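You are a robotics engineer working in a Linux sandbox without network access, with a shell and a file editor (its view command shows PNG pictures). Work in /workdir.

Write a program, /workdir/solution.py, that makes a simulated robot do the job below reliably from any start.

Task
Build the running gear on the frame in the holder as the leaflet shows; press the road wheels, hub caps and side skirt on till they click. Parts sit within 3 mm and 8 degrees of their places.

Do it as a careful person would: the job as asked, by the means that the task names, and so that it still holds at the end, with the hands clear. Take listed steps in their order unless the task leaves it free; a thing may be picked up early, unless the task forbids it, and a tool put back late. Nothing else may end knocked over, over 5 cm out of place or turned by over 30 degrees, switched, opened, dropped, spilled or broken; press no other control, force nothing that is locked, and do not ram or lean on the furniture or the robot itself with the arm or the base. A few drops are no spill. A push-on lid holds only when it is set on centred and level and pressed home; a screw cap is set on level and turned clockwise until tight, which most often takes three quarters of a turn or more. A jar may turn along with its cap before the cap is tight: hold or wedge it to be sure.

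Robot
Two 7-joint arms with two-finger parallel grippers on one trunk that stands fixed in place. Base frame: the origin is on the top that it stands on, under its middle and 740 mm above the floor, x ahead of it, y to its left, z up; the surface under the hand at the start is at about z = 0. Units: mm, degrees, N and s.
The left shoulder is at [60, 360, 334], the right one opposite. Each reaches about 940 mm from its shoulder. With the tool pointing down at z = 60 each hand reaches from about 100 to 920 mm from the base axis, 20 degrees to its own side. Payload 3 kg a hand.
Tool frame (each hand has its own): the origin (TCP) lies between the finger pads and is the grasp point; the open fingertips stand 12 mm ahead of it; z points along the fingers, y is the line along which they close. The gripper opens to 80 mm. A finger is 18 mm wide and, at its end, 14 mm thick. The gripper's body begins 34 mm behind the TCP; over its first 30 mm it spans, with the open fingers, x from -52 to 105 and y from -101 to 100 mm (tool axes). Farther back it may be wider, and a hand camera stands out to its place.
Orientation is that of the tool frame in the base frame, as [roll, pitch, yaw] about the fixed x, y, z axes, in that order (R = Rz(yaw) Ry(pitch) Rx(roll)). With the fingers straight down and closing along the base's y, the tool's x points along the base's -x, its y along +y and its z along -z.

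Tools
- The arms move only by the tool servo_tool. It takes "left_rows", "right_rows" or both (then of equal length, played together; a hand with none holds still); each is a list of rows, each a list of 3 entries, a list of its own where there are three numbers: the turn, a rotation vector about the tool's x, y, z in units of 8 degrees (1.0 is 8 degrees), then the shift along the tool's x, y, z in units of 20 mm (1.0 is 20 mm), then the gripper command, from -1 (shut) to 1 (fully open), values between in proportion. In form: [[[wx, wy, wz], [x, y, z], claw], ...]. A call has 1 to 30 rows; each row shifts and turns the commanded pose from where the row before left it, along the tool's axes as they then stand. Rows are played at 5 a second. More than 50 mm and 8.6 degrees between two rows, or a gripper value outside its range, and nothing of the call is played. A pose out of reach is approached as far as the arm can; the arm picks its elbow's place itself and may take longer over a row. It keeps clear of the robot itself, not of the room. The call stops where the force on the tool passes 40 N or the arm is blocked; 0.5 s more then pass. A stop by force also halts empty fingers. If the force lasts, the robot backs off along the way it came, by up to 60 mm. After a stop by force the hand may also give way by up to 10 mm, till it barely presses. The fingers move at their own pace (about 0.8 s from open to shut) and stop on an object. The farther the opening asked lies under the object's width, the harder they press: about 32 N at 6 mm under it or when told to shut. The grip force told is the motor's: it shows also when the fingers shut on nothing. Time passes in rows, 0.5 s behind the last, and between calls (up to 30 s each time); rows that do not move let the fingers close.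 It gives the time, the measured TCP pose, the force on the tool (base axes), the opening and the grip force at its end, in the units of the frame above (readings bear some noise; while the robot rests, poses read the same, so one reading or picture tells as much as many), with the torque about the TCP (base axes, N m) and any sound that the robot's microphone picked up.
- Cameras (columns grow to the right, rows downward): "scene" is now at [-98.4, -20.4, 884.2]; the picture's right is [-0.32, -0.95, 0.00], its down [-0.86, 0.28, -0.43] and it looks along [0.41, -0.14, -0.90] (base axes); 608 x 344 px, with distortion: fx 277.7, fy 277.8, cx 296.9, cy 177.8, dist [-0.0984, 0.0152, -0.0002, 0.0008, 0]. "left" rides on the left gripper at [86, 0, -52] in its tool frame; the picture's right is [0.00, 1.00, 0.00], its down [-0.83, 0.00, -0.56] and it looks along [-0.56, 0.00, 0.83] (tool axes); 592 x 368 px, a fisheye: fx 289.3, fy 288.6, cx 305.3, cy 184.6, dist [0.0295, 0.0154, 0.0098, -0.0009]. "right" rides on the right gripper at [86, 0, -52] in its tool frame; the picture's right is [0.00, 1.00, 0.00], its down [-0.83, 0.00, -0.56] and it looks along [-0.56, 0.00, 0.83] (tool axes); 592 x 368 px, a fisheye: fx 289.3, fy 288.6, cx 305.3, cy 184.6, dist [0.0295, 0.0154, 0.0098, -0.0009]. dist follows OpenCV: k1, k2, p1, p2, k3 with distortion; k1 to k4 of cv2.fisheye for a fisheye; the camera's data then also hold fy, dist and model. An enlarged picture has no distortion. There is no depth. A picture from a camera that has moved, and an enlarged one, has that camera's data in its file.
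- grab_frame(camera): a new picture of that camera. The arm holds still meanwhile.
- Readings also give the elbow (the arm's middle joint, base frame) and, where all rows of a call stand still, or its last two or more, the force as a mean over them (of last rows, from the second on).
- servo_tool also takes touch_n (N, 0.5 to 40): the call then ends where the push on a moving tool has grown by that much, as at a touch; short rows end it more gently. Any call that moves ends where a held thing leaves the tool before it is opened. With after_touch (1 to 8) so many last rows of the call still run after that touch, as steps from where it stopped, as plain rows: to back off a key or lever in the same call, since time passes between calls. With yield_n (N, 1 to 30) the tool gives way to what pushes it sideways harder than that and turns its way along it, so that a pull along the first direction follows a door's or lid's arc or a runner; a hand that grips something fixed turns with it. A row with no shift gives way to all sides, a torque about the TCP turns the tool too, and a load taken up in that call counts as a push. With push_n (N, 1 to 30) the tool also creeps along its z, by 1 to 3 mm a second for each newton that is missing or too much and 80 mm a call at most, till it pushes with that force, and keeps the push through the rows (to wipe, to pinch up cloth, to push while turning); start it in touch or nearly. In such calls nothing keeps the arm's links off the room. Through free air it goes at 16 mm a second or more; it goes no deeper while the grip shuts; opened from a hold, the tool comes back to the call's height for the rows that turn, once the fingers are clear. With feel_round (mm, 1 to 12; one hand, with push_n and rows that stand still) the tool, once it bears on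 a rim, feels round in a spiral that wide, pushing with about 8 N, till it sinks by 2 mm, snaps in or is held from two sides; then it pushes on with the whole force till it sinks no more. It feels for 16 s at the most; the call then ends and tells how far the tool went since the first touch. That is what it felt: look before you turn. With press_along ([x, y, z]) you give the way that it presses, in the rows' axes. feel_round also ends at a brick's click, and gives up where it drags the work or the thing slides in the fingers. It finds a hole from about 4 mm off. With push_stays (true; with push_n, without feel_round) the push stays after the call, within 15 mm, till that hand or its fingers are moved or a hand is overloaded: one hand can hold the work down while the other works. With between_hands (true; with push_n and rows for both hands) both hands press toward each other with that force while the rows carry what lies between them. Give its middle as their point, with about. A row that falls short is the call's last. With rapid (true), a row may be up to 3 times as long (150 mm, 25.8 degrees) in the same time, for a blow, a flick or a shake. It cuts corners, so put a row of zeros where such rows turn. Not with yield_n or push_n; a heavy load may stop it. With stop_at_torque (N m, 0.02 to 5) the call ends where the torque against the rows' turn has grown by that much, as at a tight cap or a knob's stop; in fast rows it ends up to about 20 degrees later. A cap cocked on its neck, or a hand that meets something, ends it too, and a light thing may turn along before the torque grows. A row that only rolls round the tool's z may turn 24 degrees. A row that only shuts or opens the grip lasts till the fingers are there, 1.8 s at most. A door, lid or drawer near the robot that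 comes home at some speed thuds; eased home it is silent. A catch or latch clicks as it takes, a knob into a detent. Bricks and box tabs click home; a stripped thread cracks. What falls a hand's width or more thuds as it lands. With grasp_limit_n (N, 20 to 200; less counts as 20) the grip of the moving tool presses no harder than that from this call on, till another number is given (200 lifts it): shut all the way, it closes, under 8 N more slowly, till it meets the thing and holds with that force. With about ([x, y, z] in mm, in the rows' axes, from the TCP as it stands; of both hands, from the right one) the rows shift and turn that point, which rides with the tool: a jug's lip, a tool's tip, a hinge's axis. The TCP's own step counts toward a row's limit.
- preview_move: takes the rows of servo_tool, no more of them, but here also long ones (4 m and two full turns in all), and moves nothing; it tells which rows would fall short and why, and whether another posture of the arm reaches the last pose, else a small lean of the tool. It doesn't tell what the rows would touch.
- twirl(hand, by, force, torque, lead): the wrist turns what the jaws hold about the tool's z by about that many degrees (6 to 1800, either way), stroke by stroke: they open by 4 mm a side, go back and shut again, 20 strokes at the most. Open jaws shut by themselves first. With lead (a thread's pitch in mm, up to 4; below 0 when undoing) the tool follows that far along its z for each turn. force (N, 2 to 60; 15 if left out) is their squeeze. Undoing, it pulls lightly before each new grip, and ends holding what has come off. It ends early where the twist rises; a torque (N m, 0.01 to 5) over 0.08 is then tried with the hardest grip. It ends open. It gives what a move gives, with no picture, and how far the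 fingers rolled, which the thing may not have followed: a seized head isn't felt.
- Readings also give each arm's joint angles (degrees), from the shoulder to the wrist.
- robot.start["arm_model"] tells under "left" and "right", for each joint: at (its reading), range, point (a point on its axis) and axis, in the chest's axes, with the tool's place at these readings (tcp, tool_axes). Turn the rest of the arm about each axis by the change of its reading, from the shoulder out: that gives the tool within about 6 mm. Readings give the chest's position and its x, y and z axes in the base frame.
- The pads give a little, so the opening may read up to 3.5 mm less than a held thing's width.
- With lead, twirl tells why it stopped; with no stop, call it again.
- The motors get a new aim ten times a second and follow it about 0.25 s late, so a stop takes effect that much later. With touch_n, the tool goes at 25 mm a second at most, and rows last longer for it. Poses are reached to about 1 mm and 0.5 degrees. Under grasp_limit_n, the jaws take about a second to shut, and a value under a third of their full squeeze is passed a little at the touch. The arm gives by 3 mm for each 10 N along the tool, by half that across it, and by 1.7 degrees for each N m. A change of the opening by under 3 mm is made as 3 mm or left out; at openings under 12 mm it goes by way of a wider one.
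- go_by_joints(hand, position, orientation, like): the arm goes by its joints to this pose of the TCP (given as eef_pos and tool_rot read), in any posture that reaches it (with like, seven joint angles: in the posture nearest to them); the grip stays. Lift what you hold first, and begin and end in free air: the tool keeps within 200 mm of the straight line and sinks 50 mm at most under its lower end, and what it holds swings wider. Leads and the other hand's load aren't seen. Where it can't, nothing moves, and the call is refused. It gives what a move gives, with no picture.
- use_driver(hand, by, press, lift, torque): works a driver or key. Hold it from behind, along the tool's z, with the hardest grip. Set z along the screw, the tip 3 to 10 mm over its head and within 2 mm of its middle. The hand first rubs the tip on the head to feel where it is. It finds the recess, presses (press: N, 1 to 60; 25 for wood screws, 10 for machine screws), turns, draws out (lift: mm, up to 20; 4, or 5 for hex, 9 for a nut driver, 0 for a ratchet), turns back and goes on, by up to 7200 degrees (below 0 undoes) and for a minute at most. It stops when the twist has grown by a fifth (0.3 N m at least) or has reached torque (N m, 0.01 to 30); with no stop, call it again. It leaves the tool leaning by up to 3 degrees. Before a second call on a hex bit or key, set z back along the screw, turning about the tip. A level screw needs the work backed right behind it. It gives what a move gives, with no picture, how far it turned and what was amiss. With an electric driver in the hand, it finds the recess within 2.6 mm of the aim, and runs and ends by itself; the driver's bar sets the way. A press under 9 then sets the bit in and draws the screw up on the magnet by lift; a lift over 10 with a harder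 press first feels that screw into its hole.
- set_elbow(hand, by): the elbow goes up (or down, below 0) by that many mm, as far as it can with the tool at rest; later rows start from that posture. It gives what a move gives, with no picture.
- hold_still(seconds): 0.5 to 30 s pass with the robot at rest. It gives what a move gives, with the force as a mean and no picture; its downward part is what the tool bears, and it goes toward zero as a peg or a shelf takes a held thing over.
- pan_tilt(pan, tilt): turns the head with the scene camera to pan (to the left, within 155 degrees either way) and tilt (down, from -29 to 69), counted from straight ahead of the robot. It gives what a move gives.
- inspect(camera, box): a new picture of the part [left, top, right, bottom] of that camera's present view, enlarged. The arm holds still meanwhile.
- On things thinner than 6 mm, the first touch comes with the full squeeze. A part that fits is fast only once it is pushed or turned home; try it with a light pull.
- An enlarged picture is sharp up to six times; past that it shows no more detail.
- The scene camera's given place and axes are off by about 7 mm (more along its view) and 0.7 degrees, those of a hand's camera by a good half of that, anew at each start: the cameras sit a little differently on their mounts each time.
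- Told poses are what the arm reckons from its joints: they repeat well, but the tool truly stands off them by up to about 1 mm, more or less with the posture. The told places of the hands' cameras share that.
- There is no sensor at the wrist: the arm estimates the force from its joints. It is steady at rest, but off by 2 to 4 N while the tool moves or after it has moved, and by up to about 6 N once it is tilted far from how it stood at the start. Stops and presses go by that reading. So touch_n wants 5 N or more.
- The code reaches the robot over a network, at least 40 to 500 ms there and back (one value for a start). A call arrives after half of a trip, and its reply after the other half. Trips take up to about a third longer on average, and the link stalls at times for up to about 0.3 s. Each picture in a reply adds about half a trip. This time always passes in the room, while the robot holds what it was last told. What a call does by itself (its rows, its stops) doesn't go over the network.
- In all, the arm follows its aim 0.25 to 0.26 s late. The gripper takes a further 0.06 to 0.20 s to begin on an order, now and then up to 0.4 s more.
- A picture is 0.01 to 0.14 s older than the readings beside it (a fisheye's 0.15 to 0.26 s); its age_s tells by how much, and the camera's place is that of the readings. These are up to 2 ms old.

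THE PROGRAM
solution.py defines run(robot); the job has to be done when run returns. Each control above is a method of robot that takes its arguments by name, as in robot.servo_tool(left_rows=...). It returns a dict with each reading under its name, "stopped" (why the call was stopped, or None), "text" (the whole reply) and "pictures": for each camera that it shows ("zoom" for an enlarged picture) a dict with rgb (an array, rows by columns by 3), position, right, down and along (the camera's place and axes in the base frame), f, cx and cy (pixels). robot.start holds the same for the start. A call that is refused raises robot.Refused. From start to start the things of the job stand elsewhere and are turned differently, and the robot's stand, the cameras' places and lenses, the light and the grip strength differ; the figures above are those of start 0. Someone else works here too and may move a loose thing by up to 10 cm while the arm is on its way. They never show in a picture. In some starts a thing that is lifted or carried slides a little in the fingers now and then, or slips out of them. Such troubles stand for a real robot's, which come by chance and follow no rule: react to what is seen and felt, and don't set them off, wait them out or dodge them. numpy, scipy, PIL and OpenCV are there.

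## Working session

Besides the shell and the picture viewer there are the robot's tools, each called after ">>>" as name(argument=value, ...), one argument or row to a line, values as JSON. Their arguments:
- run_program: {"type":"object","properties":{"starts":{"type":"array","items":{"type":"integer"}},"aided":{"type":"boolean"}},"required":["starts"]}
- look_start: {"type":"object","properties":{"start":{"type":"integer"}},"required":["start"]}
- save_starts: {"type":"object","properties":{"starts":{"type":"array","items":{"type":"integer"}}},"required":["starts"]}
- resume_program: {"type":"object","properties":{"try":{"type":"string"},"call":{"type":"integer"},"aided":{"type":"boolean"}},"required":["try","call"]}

Start 0 reads:
time: 0.0
left_eef_pos: [614.4, 272.6, 337.0]
left_tool_rot: [-180.0, 0.0, 180.0]
left_force: [0.0, 0.0, 0.0]
left_moment: [0.0, 0.0, 0.0]
left_finger_gap: 79.9
left_grasp_force: 0.0
left_joint angles: [4.5, 2.1, 4.5, 115.2, -0.2, 62.7, 9.1]
left_elbow: [153.0, 345.9, 647.0]
right_eef_pos: [542.2, -204.8, 300.9]
right_tool_rot: [180.0, 0.0, 180.0]
right_force: [0.0, 0.0, 0.0]
right_moment: [0.0, 0.0, 0.0]
right_finger_gap: 79.9
right_grasp_force: 0.0
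right_joint angles: [12.2, -5.0, 5.6, 129.3, 0.6, 55.7, 17.4]
right_elbow: [110.9, -340.9, 656.0]
chest position: [-0.2, -0.0, 334.0]
chest axes: [[1.0, -0.0002, 0.0], [0.0002, 1.0, 0.0], [0.0, 0.0, 1.0]]
head pan, tilt: [-18.4, 64.4]
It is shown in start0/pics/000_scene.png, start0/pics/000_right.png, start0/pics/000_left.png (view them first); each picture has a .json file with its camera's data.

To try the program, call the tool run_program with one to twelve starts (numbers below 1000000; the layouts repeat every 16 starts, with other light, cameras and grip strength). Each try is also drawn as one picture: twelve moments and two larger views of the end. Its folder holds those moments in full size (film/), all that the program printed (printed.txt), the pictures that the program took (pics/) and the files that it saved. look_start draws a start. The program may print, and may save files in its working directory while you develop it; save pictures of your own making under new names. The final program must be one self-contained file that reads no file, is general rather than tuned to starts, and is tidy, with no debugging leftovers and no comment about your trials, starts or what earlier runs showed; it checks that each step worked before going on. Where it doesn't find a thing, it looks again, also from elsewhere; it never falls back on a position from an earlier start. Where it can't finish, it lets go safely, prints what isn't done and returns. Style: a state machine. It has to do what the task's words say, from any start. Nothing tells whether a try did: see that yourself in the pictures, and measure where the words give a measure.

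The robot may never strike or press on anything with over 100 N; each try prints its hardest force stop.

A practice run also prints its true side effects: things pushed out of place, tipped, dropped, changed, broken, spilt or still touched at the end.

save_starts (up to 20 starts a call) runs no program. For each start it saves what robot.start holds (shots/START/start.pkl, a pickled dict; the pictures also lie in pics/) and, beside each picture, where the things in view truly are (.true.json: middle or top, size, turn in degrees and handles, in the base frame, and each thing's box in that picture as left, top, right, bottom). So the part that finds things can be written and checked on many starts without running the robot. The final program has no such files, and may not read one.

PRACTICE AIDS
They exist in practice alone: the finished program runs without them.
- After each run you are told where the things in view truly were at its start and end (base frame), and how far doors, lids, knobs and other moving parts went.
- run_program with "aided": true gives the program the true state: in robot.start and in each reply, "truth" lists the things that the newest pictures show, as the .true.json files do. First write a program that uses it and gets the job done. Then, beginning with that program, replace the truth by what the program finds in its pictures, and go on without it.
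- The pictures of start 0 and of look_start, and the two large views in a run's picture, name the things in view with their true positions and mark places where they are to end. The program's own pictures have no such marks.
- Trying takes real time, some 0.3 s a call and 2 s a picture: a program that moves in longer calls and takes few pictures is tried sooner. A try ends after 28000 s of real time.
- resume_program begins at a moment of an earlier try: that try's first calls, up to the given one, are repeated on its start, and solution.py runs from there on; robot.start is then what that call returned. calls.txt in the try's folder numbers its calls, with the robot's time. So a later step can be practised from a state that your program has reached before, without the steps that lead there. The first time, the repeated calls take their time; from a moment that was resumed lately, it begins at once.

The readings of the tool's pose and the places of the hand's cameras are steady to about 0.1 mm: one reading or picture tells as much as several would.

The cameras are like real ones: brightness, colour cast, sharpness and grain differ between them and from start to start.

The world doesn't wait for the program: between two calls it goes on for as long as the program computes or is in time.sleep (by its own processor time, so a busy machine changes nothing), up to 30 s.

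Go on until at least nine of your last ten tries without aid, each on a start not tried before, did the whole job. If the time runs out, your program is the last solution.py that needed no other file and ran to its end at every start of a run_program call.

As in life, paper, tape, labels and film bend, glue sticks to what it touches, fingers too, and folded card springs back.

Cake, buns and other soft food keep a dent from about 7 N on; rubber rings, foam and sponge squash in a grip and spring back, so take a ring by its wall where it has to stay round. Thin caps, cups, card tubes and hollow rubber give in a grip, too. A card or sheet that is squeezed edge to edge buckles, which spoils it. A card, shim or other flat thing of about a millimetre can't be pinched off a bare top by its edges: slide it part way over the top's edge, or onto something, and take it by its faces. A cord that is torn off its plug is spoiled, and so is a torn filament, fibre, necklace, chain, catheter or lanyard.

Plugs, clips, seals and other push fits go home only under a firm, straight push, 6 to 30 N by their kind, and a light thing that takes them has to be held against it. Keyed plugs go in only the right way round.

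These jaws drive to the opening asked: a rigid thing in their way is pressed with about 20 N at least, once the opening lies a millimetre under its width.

```bash
cd /workdir; ls -laR . | head -50; cat start0/pics/*.json; nproc; free -g; python3 -c "import cv2, scipy, numpy; print(cv2.__version__, scipy.__version__, numpy.__version__)"
```

```text
.:
total 16
drwxr-xr-x  4 agent agent 4096 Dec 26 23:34 .
drwxr-xr-x 22 root  root  4096 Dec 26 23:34 ..
drwxr-xr-x  2 agent agent 4096 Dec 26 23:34 pics
drwxr-xr-x  3 agent agent 4096 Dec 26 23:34 start0

./pics:
total 8
drwxr-xr-x 2 agent agent 4096 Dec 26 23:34 .
drwxr-xr-x 4 agent agent 4096 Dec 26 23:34 ..

./start0:
total 12
drwxr-xr-x 3 agent agent 4096 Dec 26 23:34 .
drwxr-xr-x 4 agent agent 4096 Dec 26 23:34 ..
drwxr-xr-x 2 agent agent 4096 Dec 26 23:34 pics

./start0/pics:
total 872
drwxr-xr-x 2 agent agent   4096 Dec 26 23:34 .
drwxr-xr-x 3 agent agent   4096 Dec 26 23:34 ..
-rw-r--r-- 1 agent agent    269 Jan  1  1970 000_left.json
-rw-r--r-- 1 agent agent 270627 Jan  1  1970 000_left.png
-rw-r--r-- 1 agent agent    268 Jan  1  1970 000_right.json
-rw-r--r-- 1 agent agent 304939 Jan  1  1970 000_right.png
-rw-r--r-- 1 agent agent    271 Jan  1  1970 000_scene.json
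-rw-r--r-- 1 agent agent 287849 Jan  1  1970 000_scene.png
{"position": [527.8, 272.7, 388.6], "right": [0.0006, 1.0, -0.0011], "down": [0.8282, 0.0001, 0.5604], "along": [0.5604, -0.0012, -0.8282], "f": 289.3, "cx": 305.3, "cy": 184.6, "fy": 288.6, "dist": [0.0295, 0.0154, 0.0098, -0.0009], "model": "fisheye", "age_s": 0.214}{"position": [456.4, -205.8, 353.5], "right": [0.0003, 1.0, -0.0006], "down": [0.828, 0.0001, 0.5607], "along": [0.5607, -0.0007, -0.828], "f": 289.3, "cx": 305.3, "cy": 184.6, "fy": 288.6, "dist": [0.0295, 0.0154, 0.0098, -0.0009], "model": "fisheye", "age_s": 0.258}{"position": [-98.4, -20.4, 884.2], "right": [-0.315, -0.9491, 0.0], "down": [-0.8561, 0.2842, -0.4318], "along": [0.4098, -0.136, -0.902], "f": 277.7, "cx": 296.9, "cy": 177.8, "fy": 277.8, "dist": [-0.0984, 0.0152, -0.0002, 0.0008, 0], "model": "radial", "age_s": 0.03}2
               total        used        free      shared  buff/cache   available
Mem:               3           0           3           0           0           3
Swap:              0           0           0
4.12.0 1.16.1 2.3.5
```

View /workdir/start0/pics/000_scene.png

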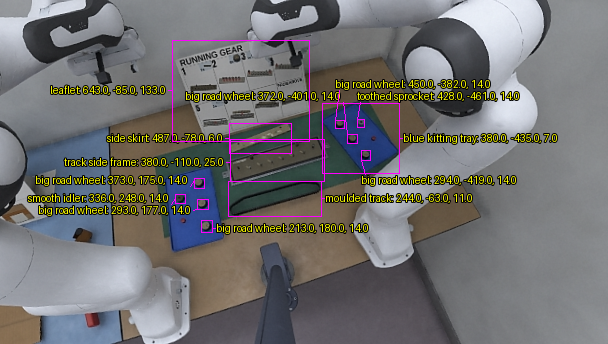

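View /workdir/start0/pics/000_right.png

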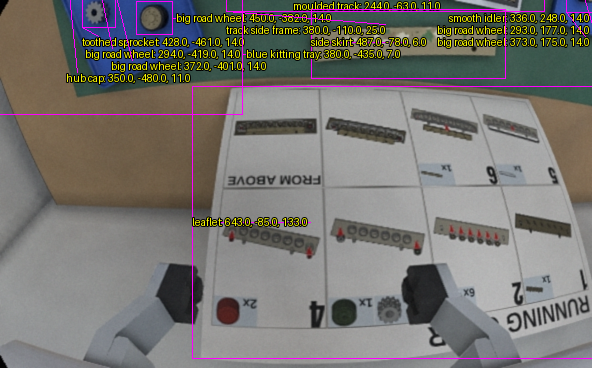

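View /workdir/start0/pics/000_left.png

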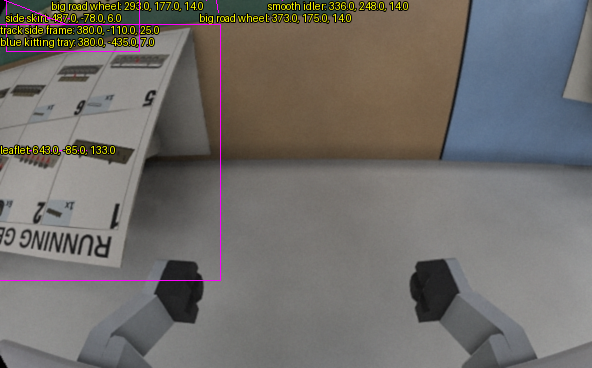

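>>> save_starts(
  starts=[0,1,2,3,4,5,6,7,8,9,10,11,12,13,14,15],
)

```text
shots/0: start.pkl, pics/000_scene.true.json, pics/000_right.true.json, pics/000_left.true.json
shots/1: start.pkl, pics/000_scene.true.json, pics/000_right.true.json, pics/000_left.true.json
shots/2: start.pkl, pics/000_scene.true.json, pics/000_right.true.json, pics/000_left.true.json
shots/3: start.pkl, pics/000_scene.true.json, pics/000_right.true.json, pics/000_left.true.json
shots/4: start.pkl, pics/000_scene.true.json, pics/000_right.true.json, pics/000_left.true.json
shots/5: start.pkl, pics/000_scene.true.json, pics/000_right.true.json, pics/000_left.true.json
shots/6: start.pkl, pics/000_scene.true.json, pics/000_right.true.json, pics/000_left.true.json
shots/7: start.pkl, pics/000_scene.true.json, pics/000_right.true.json, pics/000_left.true.json
shots/8: start.pkl, pics/000_scene.true.json, pics/000_right.true.json, pics/000_left.true.json
shots/9: start.pkl, pics/000_scene.true.json, pics/000_right.true.json, pics/000_left.true.json
shots/10: start.pkl, pics/000_scene.true.json, pics/000_right.true.json, pics/000_left.true.json
shots/11: start.pkl, pics/000_scene.true.json, pics/000_right.true.json, pics/000_left.true.json
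shots/12: start.pkl, pics/000_scene.true.json, pics/000_right.true.json, pics/000_left.true.json
shots/13: start.pkl, pics/000_scene.true.json, pics/000_right.true.json, pics/000_left.true.json
shots/14: start.pkl, pics/000_scene.true.json, pics/000_right.true.json, pics/000_left.true.json
shots/15: start.pkl, pics/000_scene.true.json, pics/000_right.true.json, pics/000_left.true.json
```

>>> look_start(
  start=1,
)

```text
time: 0.0
left_eef_pos: [478.4, 494.6, 274.8]
left_tool_rot: [180.0, 0.0, 180.0]
left_force: [0.0, 0.0, 0.0]
left_moment: [0.0, 0.0, 0.0]
left_finger_gap: 80.0
left_grasp_force: 0.0
left_joint angles: [-18.6, -14.3, 0.7, 143.6, 0.2, 50.8, -18.0]
left_elbow: [61.9, 360.0, 660.9]
right_eef_pos: [509.2, -90.2, 262.3]
right_tool_rot: [180.0, 0.0, 180.0]
right_force: [0.0, 0.0, 0.0]
right_moment: [0.0, 0.0, 0.0]
right_finger_gap: 80.0
right_grasp_force: 0.0
right_joint angles: [26.3, 0.7, 4.7, 128.6, -0.1, 50.7, 31.1]
right_elbow: [134.2, -316.0, 649.0]
chest position: [-0.0, -0.0, 334.0]
chest axes: [[1.0, 0.0, 0.0], [0.0, 1.0, 0.0], [0.0, 0.0, 1.0]]
head pan, tilt: [-9.3, 65.1]
pictures: runs/002_start1/pics/000_scene.png, runs/002_start1/pics/000_right.png, runs/002_start1/pics/000_left.png
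```

```bash
cd /workdir; cat shots/0/pics/000_scene.true.json; echo; cat shots/1/pics/000_scene.true.json; ls shots/0 shots/0/pics; python3 -c "
import pickle
d=pickle.load(open('shots/0/start.pkl','rb'))
for k,v in d.items():
    if k=='pictures':
        for c,p in v.items(): print(c,{a:(b if a!='rgb' else b.shape) for a,b in p.items()})
    else: print(k,repr(v))
"
```

```text
{"time_s": 0.0, "things": [{"name": "smooth idler", "centre": [336.0, 248.0, 14.0], "size": [28.0, 28.0, 16.0], "yaw": -92.0, "tilt": 0, "foot_top_z": [6.0, 22.0], "box": [175, 194, 185, 203]}, {"name": "toothed sprocket", "centre": [428.0, -461.0, 14.0], "size": [28.0, 28.0, 16.0], "yaw": -76.0, "tilt": 0, "foot_top_z": [6.0, 22.0], "box": [357, 119, 364, 127]}, {"name": "moulded track", "centre": [244.0, -63.0, 11.0], "size": [317.0, 53.0, 18.0], "yaw": 88.0, "tilt": 0, "foot_top_z": [2.0, 20.0], "box": [228, 181, 321, 216]}, {"name": "big road wheel", "centre": [213.0, 180.0, 14.0], "size": [32.0, 32.0, 16.0], "yaw": -92.0, "tilt": 0, "foot_top_z": [6.0, 22.0], "box": [201, 220, 212, 232]}, {"name": "big road wheel", "centre": [293.0, 177.0, 14.0], "size": [32.0, 32.0, 16.0], "yaw": -92.0, "tilt": 0, "foot_top_z": [6.0, 22.0], "box": [197, 199, 208, 209]}, {"name": "big road wheel", "centre": [373.0, 175.0, 14.0], "size": [32.0, 32.0, 16.0], "yaw": -92.0, "tilt": 0, "foot_top_z": [6.0, 22.0], "box": [194, 178, 204, 188]}, {"name": "big road wheel", "centre": [294.0, -419.0, 14.0], "size": [32.0, 32.0, 16.0], "yaw": -76.0, "tilt": 0, "foot_top_z": [6.0, 22.0], "box": [361, 150, 370, 160]}, {"name": "big road wheel", "centre": [372.0, -401.0, 14.0], "size": [32.0, 32.0, 16.0], "yaw": -76.0, "tilt": 0, "foot_top_z": [6.0, 22.0], "box": [347, 134, 357, 143]}, {"name": "big road wheel", "centre":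 [450.0, -382.0, 14.0], "size": [32.0, 32.0, 16.0], "yaw": -76.0, "tilt": 0, "foot_top_z": [6.0, 22.0], "box": [335, 120, 344, 128]}, {"name": "hub cap", "centre": [350.0, -480.0, 11.0], "size": [15.0, 15.0, 11.0], "yaw": -76.0, "tilt": 0, "foot_top_z": [6.0, 17.0]}, {"name": "side skirt", "centre": [487.0, -78.0, 6.0], "size": [236.0, 34.0, 9.0], "yaw": -83.0, "tilt": 0, "foot_top_z": [2.0, 11.0], "box": [229, 123, 291, 153]}, {"name": "leaflet", "centre": [643.0, -85.0, 133.0], "size": [420.0, 193.0, 265.0], "yaw": -89.0, "tilt": 0, "foot_top_z": [0.0, 265.0], "box": [172, 40, 309, 141]}, {"name": "track side frame", "centre": [380.0, -110.0, 25.0], "size": [330.0, 74.0, 34.0], "yaw": -90.0, "tilt": 0, "foot_top_z": [8.0, 42.0], "box": [230, 139, 324, 181]}, {"name": "blue kitting tray", "centre": [380.0, -435.0, 7.0], "size": [170.0, 270.0, 11.0], "yaw": -76.0, "tilt": 0, "foot_top_z": [2.0, 13.0], "box": [322, 103, 399, 173]}]}
{"time_s": 0.0, "things": [{"name": "smooth idler", "centre": [423.0, 333.0, 14.0], "size": [28.0, 28.0, 16.0], "yaw": -86.0, "tilt": 0, "foot_top_z": [6.0, 22.0], "box": [143, 160, 155, 171]}, {"name": "toothed sprocket", "centre": [464.0, -362.0, 14.0], "size": [28.0, 28.0, 16.0], "yaw": -85.0, "tilt": 0, "foot_top_z": [6.0, 22.0], "box": [365, 118, 374, 128]}, {"name": "moulded track", "centre": [184.0, 42.0, 9.0], "size": [317.0, 53.0, 18.0], "yaw": 93.0, "tilt": 0, "foot_top_z": [0.0, 18.0], "box": [196, 209, 312, 249]}, {"name": "big road wheel", "centre": [308.0, 254.0, 14.0], "size": [32.0, 32.0, 16.0], "yaw": -86.0, "tilt": 0, "foot_top_z": [6.0, 22.0], "box": [169, 191, 182, 203]}, {"name": "big road wheel", "centre": [388.0, 259.0, 14.0], "size": [32.0, 32.0, 16.0], "yaw": -86.0, "tilt": 0, "foot_top_z": [6.0, 22.0], "box": [167, 167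, 179, 179]}, {"name": "big road wheel", "centre": [467.0, 264.0, 14.0], "size": [32.0, 32.0, 16.0], "yaw": -86.0, "tilt": 0, "foot_top_z": [6.0, 22.0], "box": [166, 144, 178, 155]}, {"name": "big road wheel", "centre": [338.0, -301.0, 14.0], "size": [32.0, 32.0, 16.0], "yaw": -85.0, "tilt": 0, "foot_top_z": [6.0, 22.0], "box": [355, 154, 367, 166]}, {"name": "big road wheel", "centre": [417.0, -294.0, 14.0], "size": [32.0, 32.0, 16.0], "yaw": -85.0, "tilt": 0, "foot_top_z": [6.0, 22.0], "box": [347, 132, 358, 144]}, {"name": "big road wheel", "centre": [497.0, -287.0, 14.0], "size": [32.0, 32.0, 16.0], "yaw": -85.0, "tilt": 0, "foot_top_z": [6.0, 22.0], "box": [339, 112, 350, 123]}, {"name": "hub cap", "centre": [343.0, 328.0, 11.0], "size": [15.0, 15.0, 11.0], "yaw": -86.0, "tilt": 0, "foot_top_z": [6.0, 17.0], "box": [148, 187, 154, 192]}, {"name": "hub cap", "centre": [384.0, -369.0, 11.0], "size": [15.0, 15.0, 11.0], "yaw": -85.0, "tilt": 0, "foot_top_z": [6.0, 17.0]}, {"name": "side skirt", "centre": [501.0, 15.0, 6.0], "size": [236.0, 34.0, 9.0], "yaw": 98.0, "tilt": 0, "foot_top_z": [2.0, 11.0], "box": [213, 117, 289, 145]}, {"name": "leaflet", "centre": [650.0, 10.0, 133.0], "size": [420.0, 193.0, 265.0], "yaw": -91.0, "tilt": 0, "foot_top_z": [0.0, 265.0], "box": [158, 16, 315, 126]}, {"name": "track side frame", "centre": [380.0, -10.0, 25.0], "size": [330.0, 74.0, 34.0], "yaw": -90.0, "tilt": 0, "foot_top_z": [8.0, 42.0], "box": [207, 143, 320, 181]}, {"name": "blue kitting tray", "centre": [385.0, 295.0, 7.0], "size": [170.0, 270.0, 11.0], "yaw": -86.0, "tilt": 0, "foot_top_z": [2.0, 13.0], "box": [133, 133, 195, 225]}, {"name": "blue kitting tray", "centre": [421.0, -330.0, 7.0], "size": [170.0, 270.0, 11.0], "yaw": -85.0, "tilt": 0, "foot_top_z": [2.0, 13.0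], "box": [326, 97, 404, 180]}]}shots/0:
pics
start.pkl

shots/0/pics:
000_left.json
000_left.png
000_left.true.json
000_right.json
000_right.png
000_right.true.json
000_scene.json
000_scene.png
000_scene.true.json
stopped None
text 'time: 0.0\nleft_eef_pos: [614.4, 272.6, 337.0]\nleft_tool_rot: [-180.0, 0.0, 180.0]\nleft_force: [0.0, 0.0, 0.0]\nleft_moment: [0.0, 0.0, 0.0]\nleft_finger_gap: 79.9\nleft_grasp_force: 0.0\nleft_joint angles: [4.5, 2.1, 4.5, 115.2, -0.2, 62.7, 9.1]\nleft_elbow: [153.0, 345.9, 647.0]\nright_eef_pos: [542.2, -204.8, 300.9]\nright_tool_rot: [180.0, 0.0, 180.0]\nright_force: [0.0, 0.0, 0.0]\nright_moment: [0.0, 0.0, 0.0]\nright_finger_gap: 79.9\nright_grasp_force: 0.0\nright_joint angles: [12.2, -5.0, 5.6, 129.3, 0.6, 55.7, 17.4]\nright_elbow: [110.9, -340.9, 656.0]\nchest position: [-0.2, -0.0, 334.0]\nchest axes: [[1.0, -0.0002, 0.0], [0.0002, 1.0, 0.0], [0.0, 0.0, 1.0]]\nhead pan, tilt: [-18.4, 64.4]'
time 0.0
left_eef_pos [614.4, 272.6, 337.0]
left_tool_rot [-180.0, 0.0, 180.0]
left_force [0.0, 0.0, 0.0]
left_moment [0.0, 0.0, 0.0]
left_finger_gap 79.9
left_grasp_force 0.0
left_joint angles [4.5, 2.1, 4.5, 115.2, -0.2, 62.7, 9.1]
left_elbow [153.0, 345.9, 647.0]
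right_eef_pos [542.2, -204.8, 300.9]
right_tool_rot [180.0, 0.0, 180.0]
right_force [0.0, 0.0, 0.0]
right_moment [0.0, 0.0, 0.0]
right_finger_gap 79.9
right_grasp_force 0.0
right_joint angles [12.2, -5.0, 5.6, 129.3, 0.6, 55.7, 17.4]
right_elbow [110.9, -340.9, 656.0]
chest position [-0.2, -0.0, 334.0]
chest axes [[1.0, -0.0002, 0.0], [0.0002, 1.0, 0.0], [0.0, 0.0, 1.0]]
head pan, tilt [-18.4, 64.4]
scene {'position': array([-98.4, -20.4, 884.2]), 'right': array([-0.315 , -0.9491,  0.    ]), 'down': array([-0.8561,  0.2842, -0.4318]), 'along': array([ 0.4098, -0.136 , -0.902 ]), 'f': 277.7, 'cx': 296.9, 'cy': 177.8, 'fy': 277.8, 'dist': array([-0.0984,  0.0152, -0.0002,  0.0008,  0.    ]), 'model': 'radial', 'age_s': 0.03, 'rgb': (344, 608, 3)}
right {'position': array([ 456.4, -205.8,  353.5]), 'right': array([ 3.e-04,  1.e+00, -6.e-04]), 'down': array([8.280e-01, 1.000e-04, 5.607e-01]), 'along': array([ 5.607e-01, -7.000e-04, -8.280e-01]), 'f': 289.3, 'cx': 305.3, 'cy': 184.6, 'fy': 288.6, 'dist': array([ 0.0295,  0.0154,  0.0098, -0.0009]), 'model': 'fisheye', 'age_s': 0.258, 'rgb': (368, 592, 3)}
left {'position': array([527.8, 272.7, 388.6]), 'right': array([ 6.0e-04,  1.0e+00, -1.1e-03]), 'down': array([8.282e-01, 1.000e-04, 5.604e-01]), 'along': array([ 0.5604, -0.0012, -0.8282]), 'f': 289.3, 'cx': 305.3, 'cy': 184.6, 'fy': 288.6, 'dist': array([ 0.0295,  0.0154,  0.0098, -0.0009]), 'model': 'fisheye', 'age_s': 0.214, 'rgb': (368, 592, 3)}
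arm_model {'left': {'at': [4.53, 2.11, 4.47, 115.21, -0.18, 62.68, 9.06], 'range': [[-164.0, 164.0], [-99.0, 99.0], [-164.0, 164.0], [6.0, 174.0], [-164.0, 164.0], [-33.0, 179.0], [-209.0, 119.0]], 'point': [[60.0, 360.0, 0.0], [60.0, 360.0, 0.0], [71.6, 359.1, 315.8], [153.0, 346.2, 312.8], [527.4, 286.6, 209.9], [527.4, 286.6, 209.9], [614.3, 272.7, 102.9]], 'axis': [[0.0, 0.0, -1.0], [0.079, 0.9969, 0.0], [-0.0367, 0.0029, -0.9993], [0.1564, 0.9877, -0.0029], [-0.8774, 0.1403, 0.4588], [0.1578, 0.9875, -0.0001], [-0.0001, 0.0001, 1.0]], 'slides': [False, False, False, False, False, False, False], 'tcp': [614.3, 272.7, 2.9], 'tool_axes': [[-1.0, 0.0005, -0.0001], [0.0005, 1.0, -0.0001], [0.0001, -0.0001, -1.0]]}, 'right': {'at': [12.18, -4.99, 5.6, 129.25, 0.6, 55.7, 17.43], 'range': [[-164.0, 164.0], [-99.0, 99.0], [-164.0, 164.0], [6.0, 174.0], [-164.0, 164.0], [-33.0, 179.0], [-209.0, 119.0]], 'point': [[60.0, -360.0, 0.0], [60.0, -360.0, 0.0], [33.1, -365.8, 314.8], [111.4, -340.7, 322.0], [458.2, -230.9, 173.9], [458.2, -230.9, 173.9], [542.2, -204.6, 66.9]], 'axis': [[0.0, 0.0, 1.0], [-0.211, 0.9775, 0.0], [-0.0851, -0.0184, 0.9962], [-0.305, 0.9523, -0.0085], [0.7884, 0.2474, -0.5632], [-0.2993, 0.9541, 0.0002], [0.0003, 0.0003, -1.0]], 'slides': [False, False, False, False, False, False, False], 'tcp': [542.2, -204.6, -33.1], 'tool_axes': [[-1.0, 0.0002, -0.0003], [0.0002, 1.0, 0.0003], [0.0003, 0.0003, -1.0]]}}
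```

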